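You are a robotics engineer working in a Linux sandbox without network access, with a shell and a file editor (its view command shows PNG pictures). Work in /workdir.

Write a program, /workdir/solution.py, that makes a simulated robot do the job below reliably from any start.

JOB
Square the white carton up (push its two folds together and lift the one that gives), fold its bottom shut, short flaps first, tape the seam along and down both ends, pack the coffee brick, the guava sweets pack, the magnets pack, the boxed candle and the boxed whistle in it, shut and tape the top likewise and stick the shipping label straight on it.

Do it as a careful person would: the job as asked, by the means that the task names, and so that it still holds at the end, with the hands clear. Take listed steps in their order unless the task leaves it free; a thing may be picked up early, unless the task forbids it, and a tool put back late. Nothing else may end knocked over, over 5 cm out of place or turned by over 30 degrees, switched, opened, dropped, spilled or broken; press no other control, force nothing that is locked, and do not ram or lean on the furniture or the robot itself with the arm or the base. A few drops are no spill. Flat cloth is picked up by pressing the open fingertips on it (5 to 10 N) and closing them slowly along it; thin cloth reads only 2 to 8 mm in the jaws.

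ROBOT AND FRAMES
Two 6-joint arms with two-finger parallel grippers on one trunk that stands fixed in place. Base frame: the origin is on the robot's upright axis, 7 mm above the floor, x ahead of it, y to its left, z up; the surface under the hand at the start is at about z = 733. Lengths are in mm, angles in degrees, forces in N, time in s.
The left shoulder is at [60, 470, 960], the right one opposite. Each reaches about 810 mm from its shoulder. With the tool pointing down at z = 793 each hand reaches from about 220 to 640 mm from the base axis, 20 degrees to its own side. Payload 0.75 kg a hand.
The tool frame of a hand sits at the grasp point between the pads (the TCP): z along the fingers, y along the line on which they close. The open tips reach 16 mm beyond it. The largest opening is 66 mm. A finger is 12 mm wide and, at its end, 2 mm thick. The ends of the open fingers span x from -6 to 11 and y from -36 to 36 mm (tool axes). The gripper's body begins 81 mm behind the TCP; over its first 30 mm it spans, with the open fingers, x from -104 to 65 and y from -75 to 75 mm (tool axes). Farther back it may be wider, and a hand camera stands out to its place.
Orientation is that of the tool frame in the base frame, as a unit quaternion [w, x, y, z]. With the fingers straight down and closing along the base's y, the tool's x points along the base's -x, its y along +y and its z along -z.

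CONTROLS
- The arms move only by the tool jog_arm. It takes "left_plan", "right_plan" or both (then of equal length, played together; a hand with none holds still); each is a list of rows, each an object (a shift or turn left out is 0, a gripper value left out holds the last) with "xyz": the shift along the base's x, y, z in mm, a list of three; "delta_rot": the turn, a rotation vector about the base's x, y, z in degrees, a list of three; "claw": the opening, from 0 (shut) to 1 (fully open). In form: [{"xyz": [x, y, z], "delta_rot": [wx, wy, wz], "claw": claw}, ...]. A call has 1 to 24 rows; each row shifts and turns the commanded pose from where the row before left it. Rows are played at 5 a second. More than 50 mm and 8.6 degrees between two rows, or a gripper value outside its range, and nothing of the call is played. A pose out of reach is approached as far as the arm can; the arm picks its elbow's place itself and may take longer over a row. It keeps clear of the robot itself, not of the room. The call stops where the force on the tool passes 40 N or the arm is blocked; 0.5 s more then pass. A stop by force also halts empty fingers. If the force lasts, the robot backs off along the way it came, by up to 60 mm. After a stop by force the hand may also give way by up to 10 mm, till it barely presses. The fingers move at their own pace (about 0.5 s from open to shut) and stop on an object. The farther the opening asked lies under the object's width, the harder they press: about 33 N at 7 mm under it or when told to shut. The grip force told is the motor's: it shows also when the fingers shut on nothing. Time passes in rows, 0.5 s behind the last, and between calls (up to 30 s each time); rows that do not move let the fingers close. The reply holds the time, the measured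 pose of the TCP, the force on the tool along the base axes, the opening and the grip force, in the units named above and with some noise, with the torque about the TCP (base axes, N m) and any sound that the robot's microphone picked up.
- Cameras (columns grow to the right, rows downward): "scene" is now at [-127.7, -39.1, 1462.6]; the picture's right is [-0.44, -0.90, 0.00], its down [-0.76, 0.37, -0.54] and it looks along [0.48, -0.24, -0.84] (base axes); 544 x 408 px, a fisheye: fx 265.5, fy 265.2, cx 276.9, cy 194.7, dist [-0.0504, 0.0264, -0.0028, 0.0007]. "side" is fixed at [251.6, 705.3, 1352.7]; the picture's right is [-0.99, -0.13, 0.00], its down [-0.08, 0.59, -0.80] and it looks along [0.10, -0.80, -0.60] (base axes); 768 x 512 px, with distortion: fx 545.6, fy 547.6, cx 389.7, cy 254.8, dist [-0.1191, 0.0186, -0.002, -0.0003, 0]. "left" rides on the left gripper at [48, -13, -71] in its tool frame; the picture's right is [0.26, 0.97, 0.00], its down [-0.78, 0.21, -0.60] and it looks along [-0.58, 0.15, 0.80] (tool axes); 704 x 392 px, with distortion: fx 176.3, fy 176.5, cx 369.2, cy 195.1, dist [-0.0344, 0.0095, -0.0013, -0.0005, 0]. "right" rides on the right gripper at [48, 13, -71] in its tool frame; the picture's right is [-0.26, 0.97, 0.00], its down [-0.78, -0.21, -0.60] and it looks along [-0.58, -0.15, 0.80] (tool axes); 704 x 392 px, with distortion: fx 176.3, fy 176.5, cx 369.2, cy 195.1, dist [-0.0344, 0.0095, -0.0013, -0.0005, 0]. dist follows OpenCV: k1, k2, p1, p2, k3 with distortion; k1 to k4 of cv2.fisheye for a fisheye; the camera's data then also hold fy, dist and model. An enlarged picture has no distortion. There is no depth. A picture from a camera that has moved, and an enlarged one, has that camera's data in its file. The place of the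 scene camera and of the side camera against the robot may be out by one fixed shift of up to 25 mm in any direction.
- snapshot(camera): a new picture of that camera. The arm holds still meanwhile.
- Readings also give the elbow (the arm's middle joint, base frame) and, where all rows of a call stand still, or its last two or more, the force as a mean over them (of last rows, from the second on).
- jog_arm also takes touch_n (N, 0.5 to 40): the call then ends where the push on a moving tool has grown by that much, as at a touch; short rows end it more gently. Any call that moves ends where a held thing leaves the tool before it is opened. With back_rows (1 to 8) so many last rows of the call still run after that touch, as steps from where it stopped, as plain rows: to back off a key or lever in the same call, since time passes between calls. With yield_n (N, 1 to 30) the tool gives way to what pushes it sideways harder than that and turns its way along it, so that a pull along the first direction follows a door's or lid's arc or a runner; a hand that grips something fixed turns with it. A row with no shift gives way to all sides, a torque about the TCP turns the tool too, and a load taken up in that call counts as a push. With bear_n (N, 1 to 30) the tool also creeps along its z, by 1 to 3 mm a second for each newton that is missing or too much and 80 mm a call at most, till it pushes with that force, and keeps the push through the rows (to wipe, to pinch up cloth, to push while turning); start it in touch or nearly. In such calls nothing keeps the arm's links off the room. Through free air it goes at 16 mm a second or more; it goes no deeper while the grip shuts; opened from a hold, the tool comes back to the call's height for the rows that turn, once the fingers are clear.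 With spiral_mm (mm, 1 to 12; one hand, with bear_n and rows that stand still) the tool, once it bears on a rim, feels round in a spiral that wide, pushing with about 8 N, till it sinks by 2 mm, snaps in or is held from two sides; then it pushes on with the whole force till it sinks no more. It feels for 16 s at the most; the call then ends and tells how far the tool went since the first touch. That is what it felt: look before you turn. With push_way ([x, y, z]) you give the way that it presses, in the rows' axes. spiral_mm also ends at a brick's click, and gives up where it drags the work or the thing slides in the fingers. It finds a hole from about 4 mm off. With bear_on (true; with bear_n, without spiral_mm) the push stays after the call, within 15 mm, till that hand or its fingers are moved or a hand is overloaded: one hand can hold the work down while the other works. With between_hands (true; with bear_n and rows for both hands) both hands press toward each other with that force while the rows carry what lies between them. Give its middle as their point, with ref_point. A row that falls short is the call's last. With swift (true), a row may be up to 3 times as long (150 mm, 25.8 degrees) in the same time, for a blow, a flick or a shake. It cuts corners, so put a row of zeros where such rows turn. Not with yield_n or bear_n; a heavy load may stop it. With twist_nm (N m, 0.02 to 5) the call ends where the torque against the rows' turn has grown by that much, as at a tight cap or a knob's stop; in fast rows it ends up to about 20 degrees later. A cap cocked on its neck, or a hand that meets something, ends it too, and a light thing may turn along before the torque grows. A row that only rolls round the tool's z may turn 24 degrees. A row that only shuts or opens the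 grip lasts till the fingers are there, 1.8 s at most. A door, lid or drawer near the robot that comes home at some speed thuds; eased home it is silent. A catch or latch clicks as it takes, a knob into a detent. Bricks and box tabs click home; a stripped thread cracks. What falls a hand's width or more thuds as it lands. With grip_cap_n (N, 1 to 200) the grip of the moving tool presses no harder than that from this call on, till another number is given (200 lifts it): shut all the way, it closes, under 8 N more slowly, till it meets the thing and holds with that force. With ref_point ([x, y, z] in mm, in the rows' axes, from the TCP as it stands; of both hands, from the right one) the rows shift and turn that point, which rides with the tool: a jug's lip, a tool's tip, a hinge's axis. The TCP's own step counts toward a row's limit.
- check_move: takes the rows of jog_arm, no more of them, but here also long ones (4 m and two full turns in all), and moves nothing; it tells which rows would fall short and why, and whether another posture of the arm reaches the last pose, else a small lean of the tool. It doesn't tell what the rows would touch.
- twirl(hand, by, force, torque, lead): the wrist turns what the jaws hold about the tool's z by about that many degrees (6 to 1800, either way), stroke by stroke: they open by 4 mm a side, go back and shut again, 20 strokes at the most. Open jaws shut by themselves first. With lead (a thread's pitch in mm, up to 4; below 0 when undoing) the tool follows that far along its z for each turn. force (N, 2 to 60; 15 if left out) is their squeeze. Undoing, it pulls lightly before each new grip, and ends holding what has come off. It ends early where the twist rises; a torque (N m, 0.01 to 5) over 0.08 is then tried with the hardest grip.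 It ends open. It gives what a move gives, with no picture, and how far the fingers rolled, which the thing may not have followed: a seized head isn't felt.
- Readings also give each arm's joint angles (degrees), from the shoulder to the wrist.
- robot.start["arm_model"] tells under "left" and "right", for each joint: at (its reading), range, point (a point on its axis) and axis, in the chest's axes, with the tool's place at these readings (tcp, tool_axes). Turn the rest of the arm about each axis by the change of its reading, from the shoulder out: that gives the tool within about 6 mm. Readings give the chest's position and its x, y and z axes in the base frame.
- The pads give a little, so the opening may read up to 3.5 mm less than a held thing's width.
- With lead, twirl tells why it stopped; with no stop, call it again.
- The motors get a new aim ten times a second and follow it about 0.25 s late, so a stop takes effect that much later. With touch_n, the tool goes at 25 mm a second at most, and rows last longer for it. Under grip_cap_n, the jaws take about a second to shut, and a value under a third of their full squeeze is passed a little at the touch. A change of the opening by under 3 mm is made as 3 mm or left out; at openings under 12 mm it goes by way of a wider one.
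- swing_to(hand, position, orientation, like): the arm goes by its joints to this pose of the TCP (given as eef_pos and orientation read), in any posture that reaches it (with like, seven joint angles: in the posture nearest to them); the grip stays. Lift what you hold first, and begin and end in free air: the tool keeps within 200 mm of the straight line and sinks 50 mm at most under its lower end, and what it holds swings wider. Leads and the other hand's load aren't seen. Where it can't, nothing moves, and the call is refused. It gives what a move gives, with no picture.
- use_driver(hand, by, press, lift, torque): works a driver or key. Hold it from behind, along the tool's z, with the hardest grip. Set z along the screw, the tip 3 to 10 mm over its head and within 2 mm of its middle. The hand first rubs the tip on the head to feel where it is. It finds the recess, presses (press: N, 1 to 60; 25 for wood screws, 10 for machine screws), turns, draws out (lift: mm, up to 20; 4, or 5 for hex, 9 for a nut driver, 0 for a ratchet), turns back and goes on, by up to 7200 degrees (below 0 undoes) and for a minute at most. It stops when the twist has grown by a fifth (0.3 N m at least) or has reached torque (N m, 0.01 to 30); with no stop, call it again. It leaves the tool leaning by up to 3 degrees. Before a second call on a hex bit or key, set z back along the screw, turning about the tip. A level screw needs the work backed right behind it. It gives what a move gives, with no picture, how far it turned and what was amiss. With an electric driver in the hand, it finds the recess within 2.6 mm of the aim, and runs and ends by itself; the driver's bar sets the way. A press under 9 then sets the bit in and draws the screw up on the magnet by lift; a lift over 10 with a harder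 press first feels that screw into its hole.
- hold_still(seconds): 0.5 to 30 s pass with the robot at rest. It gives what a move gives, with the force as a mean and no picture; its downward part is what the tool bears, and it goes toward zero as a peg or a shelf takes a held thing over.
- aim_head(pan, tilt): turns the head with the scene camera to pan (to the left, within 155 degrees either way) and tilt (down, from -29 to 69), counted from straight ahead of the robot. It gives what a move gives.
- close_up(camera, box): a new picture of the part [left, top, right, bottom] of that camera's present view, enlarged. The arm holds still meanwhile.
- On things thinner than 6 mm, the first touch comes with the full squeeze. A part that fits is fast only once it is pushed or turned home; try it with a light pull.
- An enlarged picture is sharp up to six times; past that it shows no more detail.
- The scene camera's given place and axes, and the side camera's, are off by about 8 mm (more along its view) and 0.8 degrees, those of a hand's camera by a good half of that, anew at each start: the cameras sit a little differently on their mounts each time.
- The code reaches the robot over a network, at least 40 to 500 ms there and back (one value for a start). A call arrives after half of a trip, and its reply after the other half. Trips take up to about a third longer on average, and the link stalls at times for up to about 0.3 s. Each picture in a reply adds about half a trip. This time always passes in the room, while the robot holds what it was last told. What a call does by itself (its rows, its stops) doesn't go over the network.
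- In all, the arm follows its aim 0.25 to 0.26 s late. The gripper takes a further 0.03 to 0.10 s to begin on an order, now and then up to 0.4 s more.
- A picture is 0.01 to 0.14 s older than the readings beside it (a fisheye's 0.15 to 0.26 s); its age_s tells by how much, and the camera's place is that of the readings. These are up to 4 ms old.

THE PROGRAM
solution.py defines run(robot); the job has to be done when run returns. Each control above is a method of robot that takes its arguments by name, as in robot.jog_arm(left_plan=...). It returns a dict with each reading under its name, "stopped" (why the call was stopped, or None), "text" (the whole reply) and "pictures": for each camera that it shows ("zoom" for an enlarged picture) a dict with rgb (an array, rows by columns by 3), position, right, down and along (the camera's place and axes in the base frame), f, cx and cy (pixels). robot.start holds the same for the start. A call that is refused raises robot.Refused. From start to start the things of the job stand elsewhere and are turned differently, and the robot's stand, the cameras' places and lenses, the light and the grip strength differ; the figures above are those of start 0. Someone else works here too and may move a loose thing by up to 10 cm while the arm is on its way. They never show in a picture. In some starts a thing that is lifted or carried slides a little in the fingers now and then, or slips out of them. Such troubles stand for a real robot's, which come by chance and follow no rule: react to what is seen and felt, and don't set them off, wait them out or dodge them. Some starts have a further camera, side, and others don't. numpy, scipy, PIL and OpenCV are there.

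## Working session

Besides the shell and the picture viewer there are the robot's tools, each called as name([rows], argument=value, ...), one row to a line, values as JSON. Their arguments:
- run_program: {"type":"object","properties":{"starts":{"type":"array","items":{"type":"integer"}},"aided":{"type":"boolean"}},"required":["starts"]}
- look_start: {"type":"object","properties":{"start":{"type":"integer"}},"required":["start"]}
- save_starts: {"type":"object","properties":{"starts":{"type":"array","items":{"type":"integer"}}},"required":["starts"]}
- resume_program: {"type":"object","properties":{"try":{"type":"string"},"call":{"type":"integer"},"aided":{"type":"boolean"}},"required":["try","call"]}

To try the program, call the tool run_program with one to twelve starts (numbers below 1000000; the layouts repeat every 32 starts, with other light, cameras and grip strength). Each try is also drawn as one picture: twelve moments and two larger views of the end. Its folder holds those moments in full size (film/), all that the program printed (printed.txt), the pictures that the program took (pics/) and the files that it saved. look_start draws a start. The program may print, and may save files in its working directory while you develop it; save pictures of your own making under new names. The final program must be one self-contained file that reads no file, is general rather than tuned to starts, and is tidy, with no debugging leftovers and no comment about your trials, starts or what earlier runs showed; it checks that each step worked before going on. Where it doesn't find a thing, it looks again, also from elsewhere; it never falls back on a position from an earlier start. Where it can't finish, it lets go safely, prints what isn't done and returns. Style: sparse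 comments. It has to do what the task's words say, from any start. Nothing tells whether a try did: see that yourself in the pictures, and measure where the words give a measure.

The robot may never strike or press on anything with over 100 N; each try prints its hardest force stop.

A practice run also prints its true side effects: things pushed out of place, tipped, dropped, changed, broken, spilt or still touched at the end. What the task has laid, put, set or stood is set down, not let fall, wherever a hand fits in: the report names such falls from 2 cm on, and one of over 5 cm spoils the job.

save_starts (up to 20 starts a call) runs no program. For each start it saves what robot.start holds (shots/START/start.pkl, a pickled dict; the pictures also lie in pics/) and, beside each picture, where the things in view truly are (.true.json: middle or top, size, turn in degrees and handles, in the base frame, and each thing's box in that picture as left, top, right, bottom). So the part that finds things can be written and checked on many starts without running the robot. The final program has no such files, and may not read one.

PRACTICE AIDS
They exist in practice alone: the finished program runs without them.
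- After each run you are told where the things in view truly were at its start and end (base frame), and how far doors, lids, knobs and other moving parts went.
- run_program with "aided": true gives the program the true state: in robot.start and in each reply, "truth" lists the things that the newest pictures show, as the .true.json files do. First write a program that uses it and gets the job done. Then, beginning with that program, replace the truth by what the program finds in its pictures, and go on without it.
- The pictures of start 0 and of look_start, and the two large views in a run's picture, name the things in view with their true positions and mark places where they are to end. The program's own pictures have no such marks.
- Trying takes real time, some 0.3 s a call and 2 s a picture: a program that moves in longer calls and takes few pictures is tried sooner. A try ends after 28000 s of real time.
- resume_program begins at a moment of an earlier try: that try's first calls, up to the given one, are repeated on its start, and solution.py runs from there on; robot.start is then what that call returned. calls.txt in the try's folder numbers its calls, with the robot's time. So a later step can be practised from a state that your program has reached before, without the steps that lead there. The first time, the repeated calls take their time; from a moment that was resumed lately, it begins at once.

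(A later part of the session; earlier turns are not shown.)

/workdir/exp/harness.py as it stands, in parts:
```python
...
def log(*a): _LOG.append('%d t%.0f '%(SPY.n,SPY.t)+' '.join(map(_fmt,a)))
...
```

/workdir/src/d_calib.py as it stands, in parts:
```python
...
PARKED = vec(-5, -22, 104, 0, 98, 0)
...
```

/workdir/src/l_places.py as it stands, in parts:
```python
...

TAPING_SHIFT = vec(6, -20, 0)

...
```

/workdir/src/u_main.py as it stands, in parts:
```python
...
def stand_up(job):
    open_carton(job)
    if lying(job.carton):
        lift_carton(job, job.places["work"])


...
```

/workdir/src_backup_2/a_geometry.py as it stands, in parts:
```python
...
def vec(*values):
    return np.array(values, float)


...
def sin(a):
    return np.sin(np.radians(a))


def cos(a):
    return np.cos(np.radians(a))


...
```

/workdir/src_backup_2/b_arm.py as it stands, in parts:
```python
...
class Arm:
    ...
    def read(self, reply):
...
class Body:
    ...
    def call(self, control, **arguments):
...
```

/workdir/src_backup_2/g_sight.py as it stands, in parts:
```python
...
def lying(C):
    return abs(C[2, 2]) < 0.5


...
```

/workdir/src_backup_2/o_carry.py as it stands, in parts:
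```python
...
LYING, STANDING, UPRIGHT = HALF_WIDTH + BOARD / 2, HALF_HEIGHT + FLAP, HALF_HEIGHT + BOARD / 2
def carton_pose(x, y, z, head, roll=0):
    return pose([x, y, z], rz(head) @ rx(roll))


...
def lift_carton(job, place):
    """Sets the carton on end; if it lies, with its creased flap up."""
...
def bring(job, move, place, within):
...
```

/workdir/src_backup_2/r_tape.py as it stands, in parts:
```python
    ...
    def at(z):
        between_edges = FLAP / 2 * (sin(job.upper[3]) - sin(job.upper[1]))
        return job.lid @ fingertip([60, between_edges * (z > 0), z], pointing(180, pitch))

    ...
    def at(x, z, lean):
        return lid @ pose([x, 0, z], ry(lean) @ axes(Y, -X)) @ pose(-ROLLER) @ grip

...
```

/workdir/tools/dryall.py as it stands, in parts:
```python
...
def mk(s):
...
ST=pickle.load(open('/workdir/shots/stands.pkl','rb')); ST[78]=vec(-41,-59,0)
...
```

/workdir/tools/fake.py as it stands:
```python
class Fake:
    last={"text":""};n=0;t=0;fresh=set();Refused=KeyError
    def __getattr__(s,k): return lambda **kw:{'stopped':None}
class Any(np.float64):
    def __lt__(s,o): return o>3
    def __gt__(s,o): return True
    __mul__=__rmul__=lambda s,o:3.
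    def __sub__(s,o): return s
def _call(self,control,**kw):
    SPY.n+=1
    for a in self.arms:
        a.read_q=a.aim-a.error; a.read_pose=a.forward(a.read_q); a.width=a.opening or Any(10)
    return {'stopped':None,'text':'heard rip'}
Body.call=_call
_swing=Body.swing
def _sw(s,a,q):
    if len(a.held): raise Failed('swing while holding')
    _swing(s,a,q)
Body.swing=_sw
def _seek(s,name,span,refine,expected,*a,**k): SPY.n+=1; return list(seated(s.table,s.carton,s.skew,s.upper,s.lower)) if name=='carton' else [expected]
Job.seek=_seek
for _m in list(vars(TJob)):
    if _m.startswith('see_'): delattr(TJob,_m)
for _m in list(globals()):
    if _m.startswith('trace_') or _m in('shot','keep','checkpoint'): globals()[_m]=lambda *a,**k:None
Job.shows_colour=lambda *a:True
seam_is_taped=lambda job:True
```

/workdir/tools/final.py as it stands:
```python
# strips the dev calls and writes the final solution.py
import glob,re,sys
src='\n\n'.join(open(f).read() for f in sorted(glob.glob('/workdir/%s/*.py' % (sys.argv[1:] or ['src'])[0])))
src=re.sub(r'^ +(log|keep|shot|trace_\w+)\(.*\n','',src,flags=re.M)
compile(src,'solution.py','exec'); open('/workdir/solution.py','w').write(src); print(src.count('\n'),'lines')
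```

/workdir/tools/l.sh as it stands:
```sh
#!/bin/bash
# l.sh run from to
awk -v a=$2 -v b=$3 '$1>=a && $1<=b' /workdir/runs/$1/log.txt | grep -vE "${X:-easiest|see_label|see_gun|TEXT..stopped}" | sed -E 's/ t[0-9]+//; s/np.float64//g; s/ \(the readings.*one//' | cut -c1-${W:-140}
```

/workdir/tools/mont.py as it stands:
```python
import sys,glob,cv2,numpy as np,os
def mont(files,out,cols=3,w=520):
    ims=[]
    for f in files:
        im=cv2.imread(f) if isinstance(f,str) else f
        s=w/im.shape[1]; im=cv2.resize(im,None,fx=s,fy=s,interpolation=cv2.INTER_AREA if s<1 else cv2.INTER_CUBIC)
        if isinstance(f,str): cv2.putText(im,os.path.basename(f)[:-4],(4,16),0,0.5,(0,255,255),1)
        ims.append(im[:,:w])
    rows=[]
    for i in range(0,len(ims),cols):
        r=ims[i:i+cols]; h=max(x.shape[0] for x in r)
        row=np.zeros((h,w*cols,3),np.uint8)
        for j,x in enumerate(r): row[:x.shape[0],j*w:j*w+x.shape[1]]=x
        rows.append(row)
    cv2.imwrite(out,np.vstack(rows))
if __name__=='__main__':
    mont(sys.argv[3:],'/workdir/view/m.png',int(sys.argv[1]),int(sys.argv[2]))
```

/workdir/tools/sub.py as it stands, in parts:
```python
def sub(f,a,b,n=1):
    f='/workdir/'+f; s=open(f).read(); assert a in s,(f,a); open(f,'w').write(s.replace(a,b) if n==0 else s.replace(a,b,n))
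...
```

```bash
cd /workdir && grep -E "TROUBLE|GAVE|plan |CHECK" runs/136_start224/log.txt | sed 's/np.float64//g' | cut -c1-190; echo ------; W=170 X='see_label|see_gun|see_thing|TEXT..stopped' tools/l.sh 136_start128 80 260 | head -70
```

```text
45 t71 plan {'squaring': (408, -160, 74), 'work': (395, -140, 108.0), 'packing': (395, 51.0, 97)}
46 t89 CHECKPOINT survey real 88
46 t89 plan aside coffee br right (0, 0, 0, 0, 0) (379 -160) (325 -730)
64 t117 plan aside guava swe right (0, 0, 0, 0, 0) (462 -115) (610 -625)
84 t150 plan left []
85 t153 CHECKPOINT room real 146
85 t153 plan slide [('right', 14, ((408, -160, (69.1483768816848)), 0, 270, 10))]
99 t181 plan slide [('left', 7, ((408, -160, 74), (170.0), 45, 10)), ('right', 15, ((408, -160, 74), (-136.0), 270, 10))]
157 t299 CHECKPOINT square real 316
171 t332 CHECKPOINT stand real 352
209 t415 CHECKPOINT fold1 real 454
309 t650 CHECKPOINT tape1 real 728
333 t713 CHECKPOINT flip real 788
343 t736 plan coffee br r (0, -30) 7
368 t781 plan guava swe r (0, -30) 5
390 t819 plan boxed can r (180, 30) 5
400 t832 TROUBLE the boxed candle has moved fill:2772>pack_one:2603>pick:2423
412 t846 plan boxed whi r (180, -20) 3
437 t892 plan aside boxed can right (180, 30, -0.2, 0, 0) (661 -131) (340 -520)
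460 t930 plan boxed can r (180, 20) 7
484 t967 plan aside magnets p right (180, 45, 0, 0, 0) (723 -275) (325 -520)
509 t1018 plan magnets p r (180, 20) 7
530 t1052 CHECKPOINT pack real 1169
574 t1150 CHECKPOINT fold2 real 1338
664 t1339 TROUBLE the tape tore tape_seam:2758>lay_tape:2283
696 t1424 TROUBLE the left hand missed its flap tape_seam:2751>shut_flaps:2740>fold_flaps:1949>pinch:1941
803 t1650 CHECKPOINT tape2 real 1978
803 t1650 plan slide [('right', 10, (((410.0), (-80.0), (110.55289337633695)), 0, 0, 10))]
815 t1678 plan label (413 -82 111) 10.80 (0, 22, -90)
868 t1786 CHECKPOINT label real 2163
870 t1787 CHECKPOINT tidy real 2165
------
82 see_held 74/74 guava swe (2 -1 -2; -0.0) slid (0 0 3 -1 0 1)
86 guava sweets pack  in K (-74 -8 -218) want (-74 -8 -221) yaw -84.06 tilt 0 e (0 2 -4 0 0 0) 58.10 carton (-2 0 0)
88 plan left []
89 CHECKPOINT room real 165
89 plan slide [('right', 14, ((408, -160, (69.2615477715713)), 0, 270, 10))]
91 see_carton 63/73 at (430 -478 69) err (3 0 0 0) skew 88 (0 0 0 0) W2 B[0 0? 0 0] T[0 0? 0 0]
102 see_carton 52/63 at (408 -164 70) err (2 -4 1 0) skew 88 (0 0 0 0) W2 B[0? 0 0 0] T[0 0? 0 0]
102 plan slide [('left', 7, ((408, -160, 74), (170.0), 45, 10)), ('right', 15, ((408, -160, 74), (-136.0), 270, 10))]
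105 see_carton 57/63 at (408 -163 70) err (3 -2 0 0) skew 88 (0 0 0 0) W2 B[0 0 0 0] T[0 0? 0? 0]
112 see_carton 54/67 at (406 -160 74) err (2 -3 0 0) skew 88 (0 0 0 0) W2 B[0 0 0 0] T[0 0? 0? 0]
117 see_carton 59/74 at (407 -160 74) err (3 -3 0 0) skew 88 (0 0 0 0) W2 B[0 0 0 0] T[0 0? 0? 0]
125 touch 1.59 -1.36
132 sq 1.60 W2 tips [111.3   3.4] [-293.6    9.8] d 405 F (10 11 16) (-6 -20 -4)
133 sq 14 W14 tips [111.6   3.3] [-288.6   45.8] d 403 F (11 12 16) (-7 -20 -3)
134 sq 35 W37 tips [112.8   3.3] [-259.6  105.2] d 386 F (-2 9 -1) (-3 -8 -2)
135 sq 72 W74 tips [112.7   5. ] [-172.4  168. ] d 328 F (8 -3 3) (-4 -4 0)
139 sq 45 W44 tips [118.3   3.7] [-232.7  105.6] d 365 F (2 0 4) (-1 -1 -5)
140 sq 68 W64 tips [119.7   4.8] [-182.6  141. ] d 332 F (7 -3 3) (-5 -4 1)
141 sq 97 W89 tips [136.   22.5] [-108.1  152.5] d 277 F (9 4 -2) (-4 -7 12)
142 sq 92 W84 tips [133.8  23. ] [-124.8  151.5] d 289 F (8 3 -3) (5 0 10)
144 see_carton 65/77 at (436 -85 74) err (2 -3 1 0) skew 7 (0 1 1 1) W83 B[0 0 0? 0?] T[0 0 0? 0]
144 TROUBLE the carton did not come square open_carton:2724>square_up:1655
150 see_carton 20/72! FAILED
160 see_carton 18/73! 78/87 at (441 -74 73) err (5 5 0 -2) skew 66 (1 0 0 0) W26? B[0? 0? 0? 0?] T[0? 0? 0? 0?]
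168 plan slide [('right', 14, ((408, -160, (73.18875518119673)), 0, 0, -10))]
170 see_carton 64/78 at (441 -75 73) err (4 0 -2 0) skew 74 (0 0 0 0) W18 B[0 0? 0 0] T[0 0? 0 0]
178 see_carton 54/59 at (407 -167 73) err (5 0 -2 0) skew 90 (0 0 0 0) W2 B[0 0? 0 0] T[0 0? 0 0]
180 see_carton 61/73 at (406 -171 73) err (4 -4 -2 0) skew 90 (0 0 0 0) W2 B[0 0 0? 0] T[0 0? 0 0]
186 touch 3.65 -0.89
192 sq 1.60 W2 tips [108.8   5.6] [-294.1    9.2] d 403 F (14 7 14) (-7 -19 -3)
193 sq 14 W16 tips [109.7   5.8] [-287.9   48.4] d 400 F (8 14 15) (-6 -17 -1)
194 sq 35 W37 tips [108.6   8.9] [-258.3  105.9] d 380 F (-2 6 3) (-1 -4 -3)
194 TROUBLE the carton's fold slipped off the finger open_carton:2724>square_up:1643
200 see_carton 48/75 at (416 -186 72) err (16 -9 -12 0) skew 90 (0 0 0 0) W9 B[0 0 0 0?] T[0 0? 0 0]
207 see_carton 47/76 69/80 at (405 -180 72) err (4 -3 -2 0) skew 83 (0 0 0 0) W9 B[0? 0 0? 0] T[0? 0? 0? 0]
214 plan slide [('right', 14, ((408, -160, (72.11094241219072)), 0, 315, -10))]
216 see_carton 59/70 at (405 -179 72) err (5 -1 -2 0) skew 83 (0 0 0 0) W9 B[0? 0 0 0] T[0 0? 0 0]
223 see_carton 43/51 at (408 -166 72) err (5 -3 -3 1) skew 91 (0 0 0 0) W2 B[0 0? 0 0] T[0 0? 0 0]
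225 see_carton 47/53 at (409 -166 72) err (6 -4 -3 1) skew 91 (0 0 0 0) W2 B[0 0 0 0] T[0 0? 0? 0]
232 touch 1.52 -1.10
239 sq 1.60 W3 tips [112.5   2.9] [-292.3   11.2] d 405 F (9 14 15) (-9 -20 -3)
240 sq 14 W15 tips [112.5   2.9] [-287.5   46.6] d 402 F (8 15 15) (-7 -18 -1)
241 sq 35 W38 tips [112.6   3. ] [-258.6  106.3] d 385 F (0 6 1) (-2 -6 -2)
242 sq 72 W74 tips [113.2   4.4] [-171.4  166.6] d 328 F (8 -5 2) (-6 -4 -1)
246 sq 45 W43 tips [118.6   3.3] [-235.   103.4] d 368 F (-5 6 8) (0 -1 -5)
247 sq 68 W64 tips [120.4   4.3] [-182.5  140.7] d 332 F (8 -4 3) (-4 -4 0)
248 sq 97 W94 tips [128.   24.1] [-106.3  151.7] d 267 F (4 -1 -1) (-4 -4 12)
249 sq 92 W88 tips [125.8  24.6] [-122.7  152.1] d 279 F (5 -1 -1) (3 2 12)
251 see_carton 64/75 at (430 -93 72) err (1 -4 1 0) skew 2 (0 1 2 1) W88 B[0 0 0? 0?] T[0 0 0? 0]
251 easiest left (55, 5, 60, 15) 10.74 (29 39 123 121 75 136) 
256 lock W88 B[79 0? 0 0] T[0? 0 0? 0] (8 -3 -1 -3) e (-1 0 0) (1 -8 -3) F (-6 8 3) (5 -1 9) 0.00 66.10
258 see_carton 61/73 at (439 -98 67) err (1 -2 1 0) skew 3 (39 1 2 1) W88 B[39 0 0? 0] T[0? 0 0? 0]
258 easiest left (55, 5, 60, 15) 12.40 (26 41 114 112 75 142) 
```

```bash
cd /workdir; W=170 X='see_label|see_gun|see_thing|TEXT..stopped' tools/l.sh 136_start128 258 345 | head -30; grep TROUBLE runs/136_start128/log.txt | cut -c1-150
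```

```text
258 see_carton 61/73 at (439 -98 67) err (1 -2 1 0) skew 3 (39 1 2 1) W88 B[39 0 0? 0] T[0? 0 0? 0]
258 easiest left (55, 5, 60, 15) 12.40 (26 41 114 112 75 142) 
261 lock W88 B[83 0? 0 0] T[0? 0 0? 0] (5 0 -1 -2) e (-3 -2 1) (0 -8 -3) F (-6 5 3) (3 0 7) 0.00 66.10
263 see_carton 67/73 at (446 -100 64) err (2 -2 1 0) skew 3 (43 1 0 1) W88 B[43 0 0? 0] T[0? 0 0? 0]
265 see_carton 71/81 at (447 -99 64) err (3 -2 0 0) skew 5 (44 -1 1 0) W85 B[43 0 0? 0] T[0? 0 0? 0]
266 CHECKPOINT square real 578
266 TROUBLE the left arm lacks reach or room stand_up:2730>lift_carton:1749>carry:1730>easiest:896
272 see_carton 68/82 at (447 -99 64) err (4 -2 0 0) skew 5 (43 -1 1 0) W85 B[43 0 0? 0] T[0? 0 0? 0]
275 see_carton 67/78 at (447 -99 64) err (7 -4 0 -3) skew 5 (43 -1 1 0) W85 B[43? 0 -2? 0?] T[0? 0 0? 0?]
144 t296 TROUBLE the carton did not come square open_carton:2724>square_up:1655
194 t396 TROUBLE the carton's fold slipped off the finger open_carton:2724>square_up:1643
266 t551 TROUBLE the left arm lacks reach or room stand_up:2730>lift_carton:1749>carry:1730>easiest:896
368 t694 TROUBLE the left arm lacks reach or room stand_up:2730>lift_carton:1749>carry:1730>easiest:896
464 t808 TROUBLE the left arm lacks reach or room stand_up:2730>lift_carton:1749>carry:1730>easiest:896
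560 t921 TROUBLE the left arm lacks reach or room stand_up:2730>lift_carton:1749>carry:1730>easiest:896
656 t1033 TROUBLE the left arm lacks reach or room stand_up:2730>lift_carton:1749>carry:1730>easiest:896
752 t1154 TROUBLE the left arm lacks reach or room stand_up:2730>lift_carton:1749>carry:1730>easiest:896
848 t1266 TROUBLE the left arm lacks reach or room stand_up:2730>lift_carton:1749>carry:1730>easiest:896
```

View /workdir/runs/136_start128/film.png

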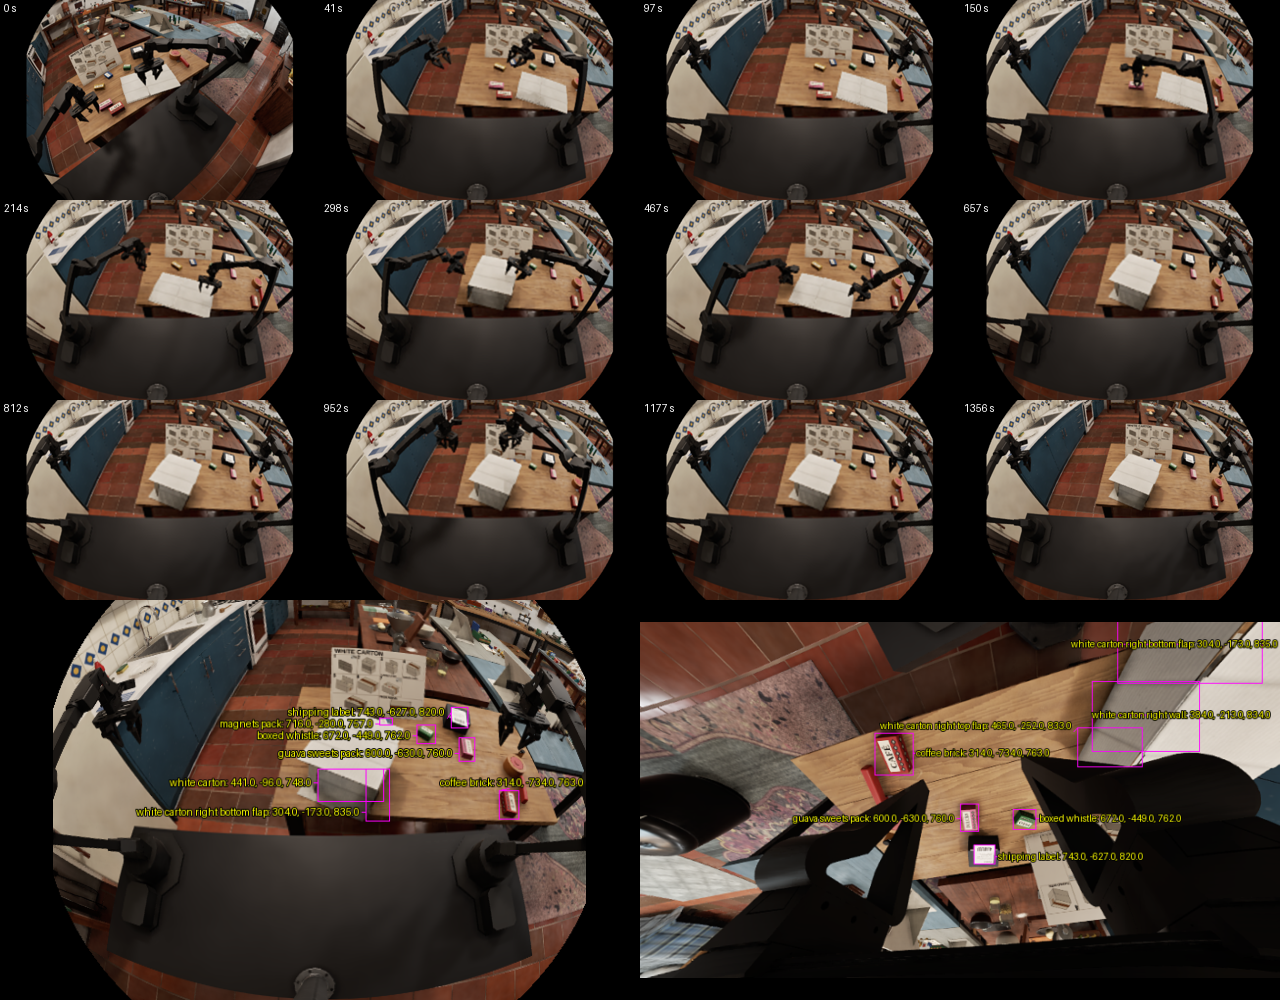

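```bash
cd /workdir && cat > /tmp/x3.py <<'EOF'
import glob,re,numpy as np
rows=[]
for f in sorted(glob.glob('/workdir/runs/1[0-3][0-9]_start*/log.txt')):
    L=open(f).read().split('\n'); k=[i for i,l in enumerate(L) if 'CHECKPOINT square' in l]; p=[l for l in L if "'squaring'" in l]
    if not k or not p: continue
    sq=eval(re.search(r"'squaring': (\(.*?\))",p[0])[1]); c=[l for l in L[:k[0]] if 'see_carton' in l and ' at (' in l][-1]; at=list(map(int,re.search(r' at \((.*?)\)',c)[1].split()))
    e=[l for l in L[k[0]:k[0]+4] if 'easiest left' in l]; sc=float(re.search(r'\) (-?[\d.]+) \(',e[0])[1]) if e else -99
    rows.append((sc,f.split('/')[3],sq,at,at[2]-sq[2],sum(' lock ' in l for l in L[:k[0]])))
rows.sort(); print(len(rows)); [print(r) for r in rows[:10]]; print('turn',np.percentile([r[4] for r in rows],[0,2,5,25,50,75,100])); print(sorted(rows,key=lambda r:r[4])[:5])
EOF
python3 /tmp/x3.py; cat > /tmp/x4.py <<'EOF'
import sys; sys.argv=['x']
src=open('/workdir/tools/dryall.py').read().split("import re,multiprocessing")[0]; exec(src); import re,multiprocessing
def f(sq):
    job=mk(4); job.things={}; job.gun=job.label=None; job.leaflet=[]
    for turn in range(0,30,2):
        x,y,h=sq; job.carton=carton_pose(x+78*cos(h)+2*turn,y+78*sin(h)-1.3*turn,job.table+LYING,h-turn,-90); job.skew=0; job.upper=vec(42,0,0,0); job.lower=np.zeros(4)
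        for a in job.body.arms: a.aim=PARKED
        job.body.call('x')
        try: lift_carton(job,(365,-140,108))
        except Failed as e: return sq,turn
    return sq,99
def g(s): return s,mk(s).places['squaring']
with multiprocessing.Pool(2) as P:
    used={}
    for s,p in P.map(g,sorted(set(range(32))|set(ST))): used.setdefault(p,[]).append(s)
    for sq,t in sorted(P.map(f,list(used)+[(396,-160,78),(411,-160,78),(399,-160,82)]),key=lambda r:r[1])[:16]: print(sq,'fails at turn',t,used.get(sq))
EOF
time python3 /tmp/x4.py
```

```text
62
(-99, '136_start128', (408, -160, 74), [447, -99, 64], -10, 2)
(-4.78, '128_start194', (366, -60, 78), [385, 17, 78], 0, 1)
(3.3, '128_start196', (404, 20, 86), [418, 105, 87], 1, 1)
(4.42, '128_start197', (416, 0, 78), [450, 70, 70], -8, 2)
(5.15, '128_start195', (393, 0, 74), [419, 76, 74], 0, 1)
(6.41, '132_start215', (366, -80, 78), [389, -4, 78], 0, 1)
(7.85, '128_start202', (378, 20, 74), [402, 87, 72], -2, 1)
(7.86, '132_start211', (414, 0, 82), [427, 83, 84], 2, 1)
(7.96, '110_start92', (393, -160, 74), [428, -86, 69], -5, 2)
(8.12, '133_start226', (381, -80, 78), [400, 1, 77], -1, 1)
turn [-10.    -7.56  -5.95  -1.     0.     0.     3.  ]
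[(-99, '136_start128', (408, -160, 74), [447, -99, 64], -10, 2), (4.42, '128_start197', (416, 0, 78), [450, 70, 70], -8, 2), (10.79, '124_start186', (366, 0, 78), [404, 73, 72], -6, 2), (11.06, '110_start90', (366, 0, 78), [397, 74, 72], -6, 2), (7.96, '110_start92', (393, -160, 74), [428, -86, 69], -5, 2)]
(408, -160, 74) fails at turn 8 [128]
(393, -160, 74) fails at turn 10 [104]
(378, -160, 74) fails at turn 12 [8, 136, 168]
(416, -160, 78) fails at turn 12 [127]
(408, -80, 74) fails at turn 12 [130]
(411, -160, 78) fails at turn 12 None
(414, -160, 82) fails at turn 14 [9, 31]
(408, 0, 74) fails at turn 14 [29, 157]
(408, -20, 74) fails at turn 14 [101, 133]
(393, -20, 74) fails at turn 14 [125]
(396, -160, 78) fails at turn 14 None
(378, -60, 74) fails at turn 16 [1]
(416, 0, 78) fails at turn 16 [5, 19, 165, 179]
(366, -160, 78) fails at turn 16 [11, 18, 28, 78, 107, 124, 146, 156, 160]
(399, -160, 82) fails at turn 16 None
(366, -120, 78) fails at turn 18 [0, 24]
real	1m12.220s
user	2m11.127s
sys	0m0.479s
```

```bash
cd /workdir && python3 - <<'EOF'
exec(open('/workdir/tools/sub.py').read())
sub('src/l_places.py','TAPING_SHIFT = vec(6, -20, 0)','SQUARED_SHIFT, TAPING_SHIFT = vec(15, 75, 2), vec(6, -20, 0)')
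sub('src/u_main.py','''    if lying(job.carton):
        lift_carton(job, job.places["work"])''','''    if lying(job.carton):
        bring(job, slide_carton, job.places["squaring"] + SQUARED_SHIFT, np.inf)
        lift_carton(job, job.places["work"])''')
EOF
STOP=5 TRIES=7 python3 tools/build.py full 136_start128 square
```

```text
resume 136_start128 266 30324
```

resume_program(try="136_start128", call=266, aided=true)

```text
start 128: the program ran to its end; ended at 934 s after 238 calls; force stops 0; side effects: none; picture: runs/137_start128/film.png
truly, at the start (base frame, mm): white carton middle [451.0, -404.0, 746.0], turned -111.0 degrees; coffee brick middle [371.0, -165.0, 763.0], turned -95.0 degrees; white carton inside top [410.0, -388.0, 833.0], turned -111.0 degrees; guava sweets pack middle [455.0, -119.0, 760.0], turned -98.0 degrees; magnets pack middle [716.0, -280.0, 757.0], turned 8.0 degrees; boxed candle middle [640.0, -158.0, 764.0], turned 58.0 degrees; boxed whistle middle [672.0, -449.0, 762.0], turned -132.0 degrees; shipping label middle [743.0, -627.0, 820.0], turned -109.0 degrees; white carton front bottom flap middle [364.0, -370.0, 746.0], turned to 0.0 degrees (shut 90.0, open 0.0); white carton left bottom flap middle [380.0, -339.0, 753.0], turned to 0.0 degrees (shut 90.0, open 0.0); white carton back bottom flap middle [303.0, -529.0, 756.0], turned to 0.0 degrees (shut 90.0, open 0.0); white carton left wall middle [464.0, -371.0, 753.0], turned to 2.0 degrees (shut 90.0, open 0.0); white carton back wall middle [390.0, -562.0, 756.0], turned to 178.0 degrees (shut 90.0, open 0.0); white carton left top flap middle [548.0, -403.0, 753.0], turned to 0.0 degrees (shut 90.0, open 0.0); white carton front top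 flap middle [539.0, -437.0, 746.0], turned to 0.0 degrees (shut 90.0, open 0.0); white carton back top flap middle [478.0, -596.0, 756.0], turned to 0.0 degrees (shut 90.0, open 0.0)
truly, at the end (base frame, mm): white carton middle [299.0, -156.0, 881.0], turned -73.0 degrees; coffee brick middle [314.0, -734.0, 763.0], turned 165.0 degrees; white carton inside top [382.0, -131.0, 926.0], turned -73.0 degrees; guava sweets pack middle [600.0, -630.0, 760.0], turned 165.0 degrees; magnets pack middle [716.0, -280.0, 757.0], turned 8.0 degrees; boxed candle middle [657.0, -136.0, 764.0], turned 43.0 degrees; boxed whistle middle [672.0, -449.0, 762.0], turned -132.0 degrees; shipping label middle [743.0, -627.0, 820.0], turned -109.0 degrees; white carton right bottom flap middle [407.0, -209.0, 929.0], turned to 88.8 degrees (shut 90.0, open 0.0); white carton right wall middle [417.0, -251.0, 881.0], turned to 87.7 degrees (shut 90.0, open 0.0); white carton left bottom flap middle [359.0, -59.0, 929.0], turned to 88.8 degrees (shut 90.0, open 0.0); white carton front bottom flap middle [328.0, -147.0, 962.0], turned to 45.4 degrees (shut 90.0, open 0.0); white carton back bottom flap middle [437.0, -121.0, 962.0], turned to 46.5 degrees (shut 90.0, open 0.0); white carton right top flap middle [417.0, -251.0, 791.0], turned to 0.1 degrees (shut 90.0, open 0.0); white carton left wall middle [348.0, -17.0, 881.0], turned to 87.7 degrees (shut 90.0, open 0.0); white carton back wall middle [467.0, -112.0, 881.0], turned to 92.3 degrees (shut 90.0, open 0.0)
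truly, parts that move: white carton front bottom flap turns from 90 (shut) to 0 (open) degrees: 0 at the start, -3.1 to 89.2 on the way, 45.4 at the end; white carton left bottom flap turns from 90 (shut) to 0 (open) degrees: 0 at the start, 0 to 92 on the way, 88.8 at the end; white carton back bottom flap turns from 90 (shut) to 0 (open) degrees: 0 at the start, -1.1 to 90 on the way, 46.5 at the end; white carton left wall turns from 90 (shut) to 0 (open) degrees: 2 at the start, 2 to 93.5 on the way, 87.7 at the end; white carton back wall turns from 90 (shut) to 0 (open) degrees: 178 at the start, 86.5 to 178 on the way, 92.3 at the end; white carton left top flap turns from 90 (shut) to 0 (open) degrees: 0 at the start, 0 to 0 on the way, -0 at the end; white carton front top flap turns from 90 (shut) to 0 (open) degrees: 0 at the start, 0 to 1.1 on the way, 1.1 at the end; white carton back top flap turns from 90 (shut) to 0 (open) degrees: 0 at the start, 0 to 1.2 on the way, 1.2 at the end
```

```bash
cd /workdir && W=160 X='see_label|see_gun|see_thing|TEXT..stopped' tools/l.sh 137_start128 440 720 | head -30; grep -c . runs/137_start128/log.txt; grep -E "TROUBLE|plan " runs/137_start128/log.txt | sed 's/np.float64//g' | cut -c1-200; W=150 X='easiest|see_label|see_thing|TEXT..stopped' tools/l.sh 136_start224 630 700 | head -40
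```

```text
442 see_carton 61/69 at (383 -78 64) err (3 -1 0 0) skew 6 (43 -1 2 -1) W84 B[43 0 -2? 0] T[0 0? 0? 0]
442 plan slide [('right', 15, ((385, -70, (63.736038390955095)), 0, 0, -10))]
444 see_carton 64/76 at (384 -77 64) err (4 -1 0 0) skew 6 (43 -1 2 -1) W84 B[43 0 -2? 0] T[0? 0 0? 0]
452 see_carton 59/69 at (383 -78 64) err (4 -1 0 0) skew 6 (43 -1 2 -1) W84 B[43 0 -2? 0] T[0 0? 0? 0]
452 easiest left (75,) 11.34 (24 60 69 84 85 -144) 
452 easiest right (120,) 10.44 (17 39 151 130 90 -157) 
456 see_carton 65/78 at (383 -78 64) err (4 -1 0 0) skew 6 (43 -1 2 -1) W84 B[43 0 -3? 0?] T[0 0 1? 0]
462 see_carton 74/95 at (387 -139 108) err (0 -1 1 3) skew 9 (40 -1 0 0) W84 B[43 0 -3? 0] T[0 0 1? 0?]
463 CHECKPOINT stand real 331
469 see_carton 76/93 at (388 -139 107) err (1 -1 1 2) skew 9 (41 -2 0 1) W84 B[43 0 -3 0] T[0 0? 1? 0?]
477 see_carton 63/70 at (389 -129 109) err (4 -1 1 1) skew 4 (93 -1 104 1) W88 B[92 101 0 0] T[0? 0? 1? 1]
480 easiest right (25,) 7.53 (11 34 64 -116 -94 79) 
484 see_carton 74/94 at (388 -130 109) err (4 -1 1 2) skew 4 (89 67 89 1) W88 B[89 87 66 -1] T[0 0? 1? 1?]
494 see_carton 66/83 at (391 -129 109) err (4 -2 1 2) skew 5 (90 37 89 71) W88 B[89 89 38 68] T[0? 0 1? 1?]
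499 shut W88 B[90 90 89 90] T[0 0? 1? 1?] (-4 2 0 -3) e (-1 -1 -1) (-1 1 -2) F (2 -8 19) (5 1 -3) 65.00 13.70
503 see_carton 172/216 at (390 -130 108) err (2 -2 1 2) skew 5 (89 43 90 49) W88 B[89 89 45 46] T[0? 0 1? 1?]
504 CHECKPOINT fold1 real 470
504 END real 470
46
266 t551 TROUBLE the left arm lacks reach or room stand_up:2731>lift_carton:1749>carry:1730>easiest:896
317 t619 TROUBLE the left arm lacks reach or room stand_up:2731>lift_carton:1749>carry:1730>easiest:896
413 t731 plan slide [('right', 14, ((385, -70, (63.72482652232873)), 0, 0, -10))]
426 t755 plan slide [('right', 15, ((385, -70, (63.85660369701884)), 0, 0, -10))]
434 t767 plan slide [('right', 15, ((385, -70, (63.76404621621258)), 0, 0, -10))]
442 t780 plan slide [('right', 15, ((385, -70, (63.736038390955095)), 0, 0, -10))]
632 see_carton 73/106 at (399 -193 104) err (-1 0 0 0) skew -1 (89 90 89 90) W88 B[90 90? 90 90?] T[90 89? 90 90]
632 SLID (4 -53 -4) 9.10
633 aim (-161 0 -55) read (-160 0 -57) true (-159 -1 -58) F (-1 0 0) 12.50 (1 0 0)
637 see_held_gun 93/107 roller err (5 -3 -7) slid (-6 -2 5 0 0 -1) 12.50
638 aim (-138 0 -55) read (-139 0 -55) true (-136 6 -49) F (-2 -6 -10) 12.50 (1 0 0)
639 TEXT ['heard: rip, snap, rip, snap, rip']
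639 aim (-128 0 -22) read (-130 0 -24) true (-135 4 -22) F (-8 0 -10) 13.20 (1 0 0)
640 TEXT ['heard: rip']
640 aim (-128 0 -8) read (-130 0 -11) true (-134 7 -8) F (-6 -1 -11) 13.50 (1 0 0)
642 aim (-106 0 26) read (-105 0 28) true (-101 4 32) F (-3 5 -4) 12.50 (1 0 0)
646 see_held_gun 71/91 roller err (4 -5 -6) slid (-3 -2 2 1 1 0) 12.50
647 aim (-106 0 12) read (-105 0 13) true (-99 4 19) F (1 -1 0) 12.50 (1 0 0)
648 TEXT ['heard: rip']
648 aim (-106 0 12) read (-106 5 5) true (-101 8 11) F (-2 -1 6) 12.50 (1 0 0)
649 TEXT ['heard: rip, rip']
649 aim (-35 0 12) read (-38 5 5) true (-33 10 12) F (-4 4 0) 12.50 (1 0 0)
654 TEXT ['heard: snap, rip, snap']
655 aim (120 0 12) read (124 4 1) true (130 8 8) F (-6 3 -3) 12.50 (1 0 0)
657 aim (142 -5 -12) read (143 -5 -9) true (151 -1 -8) F (-10 4 -4) 12.50 (1 0 0)
658 aim (136 -5 -18) read (130 -6 -15) true (138 -3 -14) F (2 -1 -2) 12.50 (1 0 0)
659 TEXT ['heard: rip']
659 aim (133 -5 -18) read (128 -6 -22) true (138 -2 -21) F (7 -2 -4) 12.50 (1 0 0)
660 TEXT ['heard: rip']
660 aim (131 -5 -42) read (128 -6 -39) true (137 -3 -38) F (6 -1 -1) 12.50 (1 0 0)
661 TEXT ['heard: rip']
661 aim (129 -5 -42) read (128 -4 -46) true (137 0 -44) F (12 -4 -7) 12.50 (1 0 0)
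662 TEXT ['heard: snap']
662 aim (129 -5 -42) read (130 -4 -48) true (141 -1 -46) F (13 -4 -7) 12.50 (1 0 0)
663 aim (161 -5 70) read (162 -8 68) true (169 -6 75) F (7 -4 -4) 12.50 (1 0 0)
664 TROUBLE the tape tore tape_seam:2758>lay_tape:2283
668 see_carton 44/57 at (404 -194 104) err (3 -1 0 1) skew 0 (89 90 89 0) W88 B[90 90? 90 90?] T[90 90 90 90]
671 see_carton 44/55 at (403 -194 104) err (3 -1 0 1) skew 0 (89 91 89 0) W88 B[90 90? 90? 90?] T[90 90 90 90]
679 see_gun 104/117 (0 4 0; 0.9)
686 see_carton 52/90 at (403 -194 105) err (2 -1 0 2) skew 0 (89 91 89 0) W88 B[90 90 90? 90?] T[90 90 90 90]
691 see_carton 60/75 at (392 -140 106) err (0 -2 0 0) skew -2 (88 91 87 90) W88 B[90 90 90? 90?] T[90 90 90 90]
692 see_carton 64/77 at (392 -140 106) err (0 -2 0 0) skew -2 (88 91 88 90) W88 B[90 90 90? 90?] T[90 90 90 90]
694 see_carton 62/78 at (392 -140 106) err (0 -2 0 0) skew -2 (88 90 88 90) W88 B[90 90 90? 90?] T[90 90 90 90]
696 TROUBLE the left hand missed its flap tape_seam:2751>shut_flaps:2740>fold_flaps:1949>pinch:1941
```

```bash
cd /workdir && rm -rf src_backup_3 && cp -r src src_backup_3 && python3 tools/final.py && cp solution.py final_v3.py && sed -n 1,124p src/s_pack.py; sed -n 252,275p src/s_pack.py; ls runs/134_start238/pics/*.png | sed 's#.*/##' | awk -F_ '$1>400 && $1<450' | tr '\n' ' '
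```

```text
2835 lines
# ---------------------------------------------------------------- packing

SLOTS = {"coffee brick": (57, -37, 0), "guava sweets pack": (-55, -37, 0), "boxed candle": (55, 40, 0),
         "boxed whistle": (-40, 40, 0), "magnets pack": (55, -37, 36)}
GENTLE_GRIP = 12


def thing_grip(size, turn, pitch, along=0, askew=0, lean=0):
    """The tool in a thing's frame. Fingers that come askew or leaning turn the thing as they close."""
    height = TIP * cos(pitch) + 8 * abs(sin(pitch)) + max(size[2] - 20, 7, 33 * abs(sin(lean)) + 2)
    return pose([along * size[0], 0, height - size[2] / 2], rz(turn + askew) @ rx(lean) @ ry(pitch) @ DOWN)


def hold_thing(arm, grip, size):
    centres = [(x * (size[0] - size[1]) / 2, 0, 0) for x in (-1, 0, 1)]
    arm.held = np.c_[apply(inv(grip), centres), [norm(size[1:]) / 2] * 3]


def slot_pose(name, size, turn, lean):
    """A thing in the carton's frame, tipped toward the middle on its inner edge so that the hand fits in."""
    row = np.sign(SLOTS[name][1])
    edge = SLOTS[name] + vec(0, -row * size[1] / 2, 1.5 * BOARD - HALF_HEIGHT + 1)
    return pose(edge, rx(row * lean)) @ pose(size * [0, row, 1] / 2, rz(turn))


def ways_to_grip(job, arm, place, size, boxes, *choices):
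    """With some reach to spare, and without the grips that have just missed."""
    def way(*hold):
        T = place @ thing_grip(size, *hold)
        return from_above(T, 70) + [shifted(T, 5 * unit((T[:3, 3] - arm.shoulder) * [1, 1, 0]))]

    return [w for w in ranked(arm, way, choices, boxes, OPENING, touching=job.furniture()[:1]) if (arm, w[1]) not in job.missed]


def ways_to_lift(job, thing, arms, boxes):
    """Lists of (arm, grip, joints over the thing), from plain grips to those for a thing at the end of the reach."""
    place, size = thing
    turns = range(0, 360, 90 if size[0] < OPENING - 5 else 180)

    def fits(arm, hold):
        q = arm.postures(place @ thing_grip(size, *hold))[0]
        return not any(hold[3:]) or gaps(*arm_spheres(arm, q, OPENING), [(place, size)]).min() > -2

    def cost(score, hold):
        return np.abs(hold[1:]) @ [1 / 15, 15, 1 / 6, 1 / 4] - min(score, 8)

    for choices in (((0, 180), range(-60, 61, 15), (0, -0.2, 0.2), [0], [0]),
                    (turns, range(-60, 61, 15), (0, -0.2, 0.2), (0, -12, 12, -24, 24), (0, -6, 6, -11, 11))):
        ways = []
        for arm in arms:
            found = ways_to_grip(job, arm, place, size, boxes, *choices)
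            found = sorted((w for w in found if w[0] > -3 and fits(arm, w[1])), key=lambda w: cost(*w[:2]))
            ways += [(arm, hold, q) for _, hold, q in found[:4]]
        yield ways


def ways_into_carton(job, name, C):
    """For each arm and pitch of the grip with which a thing goes into its slot: the score and how it lies there."""
    size, boxes = job.things[name][1], carton_boxes(C)
    walls = [job.platform] + boxes[::3] + boxes[1::3]
    ways = {}
    for arm, pitch in itertools.product(job.body.arms, range(-30, 31, 10)):
        def way(*lie):
            return from_above(C @ slot_pose(name, size, *lie) @ thing_grip(size, 0, pitch), 200 - SLOTS[name][2])
        found = ranked(arm, way, [(0, 180), (16, 19)], walls, size[1] + 8)
        if found and found[0][0] > -9:
            ways[arm, pitch] = found[0]
    return ways


def packing_plan(job, name, place, ways, boxes):
    """Score, arm, grip, joints over the thing and lie in the slot, for a thing that lies at this place."""
    plans = [(min(score - 6, fit) + 0.2 * fit, arm, grip, q, ((lie[0] + grip[0]) % 360, lie[1]))
             for (arm, pitch), (fit, lie, there) in ways.items()
             for score, grip, q in ways_to_grip(job, arm, place, job.things[name][1], boxes, (0, 180), [pitch])
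             if score > 0 and q[4] * there[4] > 0]
    return max(plans, key=lambda plan: plan[0], default=None)


def pick(job, name, arm, hold, q):
    body = job.body
    job.park(body.other(arm))
    job.fly((arm, q, OPENING))
    place, size = job.see_thing(name, arm)
    grip = thing_grip(size, *hold)
    job.missed.append((arm, hold))
    body.line(arm, shifted(place @ grip, size[2] * Z), step=15)
    body.settle(arm)
    if norm(offset(place, job.see_thing(name, arm)[0])) > 8:
        raise Failed(f"the {name} has moved")
    body.approach(arm, job.things[name][0] @ grip, step=6)
    body.settle(arm, within=6, tries=2)
    body.grip(arm, 0, grip_cap_n=GENTLE_GRIP)
    log("picked", name, arm.width, err(arm))
    if not -9 < arm.width - size[0 if hold[0] % 180 else 1] < 4 + 10 * any(hold[3:]):
        raise Failed(f"the {name} is not in the fingers")
    job.carried, job.missed = (name, arm, grip), []
    grip = thing_grip(size, *hold[:3])
    hold_thing(arm, grip, size)
    body.line(arm, shifted(arm.target, 70 * Z), step=15)
    return grip


def put(job, name, arm, grip, place, height):
    body, size = job.body, job.things[name][1]
    job.fly((arm, from_above(place @ grip, height), None), without=[name])
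    body.settle(arm, within=2.5)
    with suppress(Failed):
        seen = job.see_held(name, arm, grip)
        unturned = pose(R=grip[:3, :3] @ seen[:3, :3].T) @ seen
        grip = next((T for T in (seen, unturned) if arm.track(through([arm.target, *from_above(place @ T, height)])) is not None), grip)
    body.line(arm, *from_above(shifted(place @ grip, 25 * Z), height - 25), step=15)
    body.approach(arm, place @ grip, step=5, learn=False)
    body.grip(arm, arm.width + 9)
    arm.held, job.carried = Arm.held, None
    job.things[name] = place, size
    body.line(arm, shifted(place @ grip, height * Z), step=15)
    trace_thing(job, name, place, arm)


def free_spots(job, name, xs, ys, z, keep_free):
    """Poses for a thing outside these boxes, with room for fingers beside it and beside the others; the handiest first."""
    size = job.things[name][1]
    solid = job.room("carton", name)[2:]

def left_to_pack(job):
    for name, (place, size) in list(job.things.items()):
        if np.all(np.abs(apply(inv(job.carton) @ place, box_corners(size - 20))) < [HALF_LENGTH, HALF_WIDTH, HALF_HEIGHT]):
            job.packed[name] = job.things.pop(name)
    return list(job.things)


def pack_one(job):
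    """Packs the next thing that a hand can take to its slot, or else moves one to where it can."""
    names = [name for name in SLOTS if name in job.things and (not SLOTS[name][2] or "coffee brick" in job.packed)]
    ways = {name: ways_into_carton(job, name, job.carton) for name in names}
    for name in names:
        place, size = job.things[name]
        plan = packing_plan(job, name, place, ways[name], job.room(name)[1:])
        if plan:
            score, arm, hold, q, lie = plan
            log("plan", name[:9], arm.name[0], hold, round(score))
            grip = pick(job, name, arm, hold, q)
            put(job, name, arm, grip, job.see_carton() @ slot_pose(name, size, *lie), 200 - SLOTS[name][2])
            if not job.shows_colour(name, arm):
                raise Failed(f"the {name} is not in the carton")
            return True
    return any(move_aside(job, name, job.carton, ways[name], []) for name in names)
402_zoom.png 406_zoom.png 407_left.png 412_zoom.png 413_zoom.png 417_zoom.png 418_left.png 420_zoom.png 421_left.png 425_zoom.png 427_zoom.png 428_left.png 433_zoom.png 434_left.png 437_zoom.png 438_left.png 445_zoom.png 446_left.png 
```

```bash
cd /workdir && F=$(ls runs/134_start238/pics/*.png | awk -F/ '{split($NF,a,"_"); if (a[1]>=437 && a[1]<=470) print}' | head -12); python3 tools/mont.py 4 380 $F
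```

```text
(no output)
```

View /workdir/view/m.png

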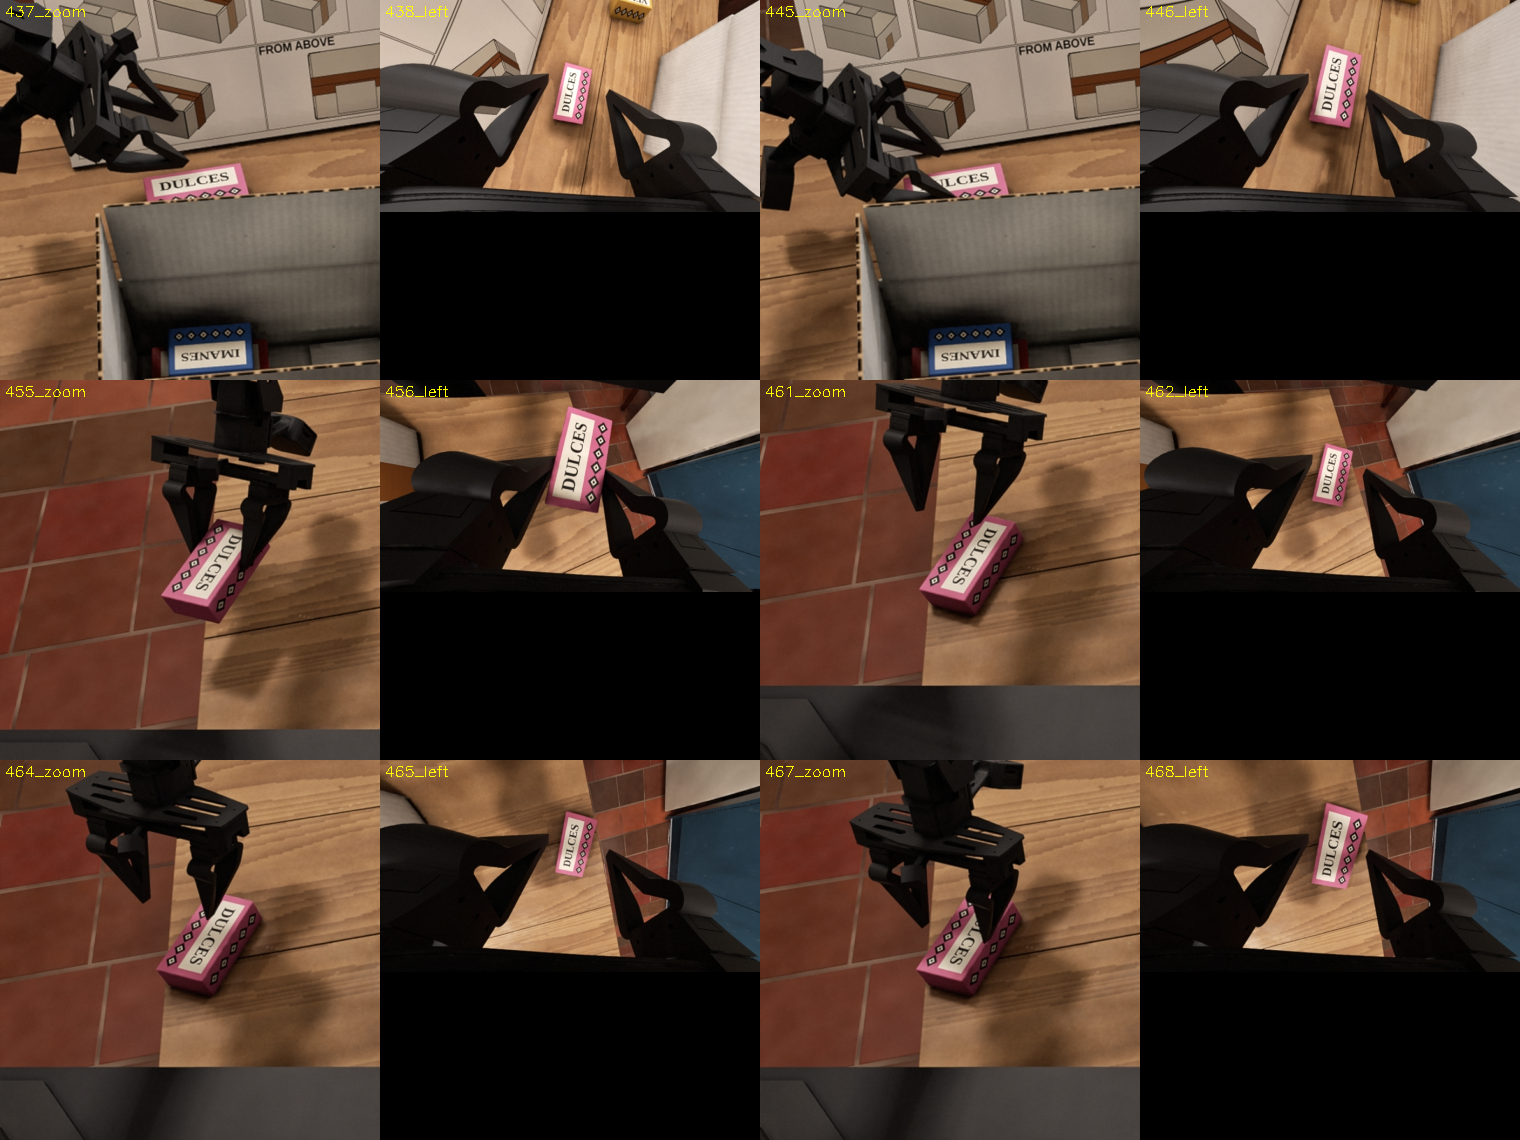

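```bash
cd /workdir && F=$(ls runs/134_start238/pics/*.png | awk -F/ '{split($NF,a,"_"); if (a[1]>=484 && a[1]<=535) print}'); echo $F | tr ' ' '\n' | sed 's#.*/##' | tr '\n' ' '; python3 tools/mont.py 5 300 $(echo $F | tr ' ' '\n' | head -15)
```

```text
486_zoom.png 492_zoom.png 496_zoom.png 497_right.png 499_zoom.png 500_right.png 504_zoom.png 509_zoom.png 510_right.png 515_zoom.png 516_zoom.png 520_zoom.png 523_zoom.png 528_zoom.png 535_zoom.png 
```

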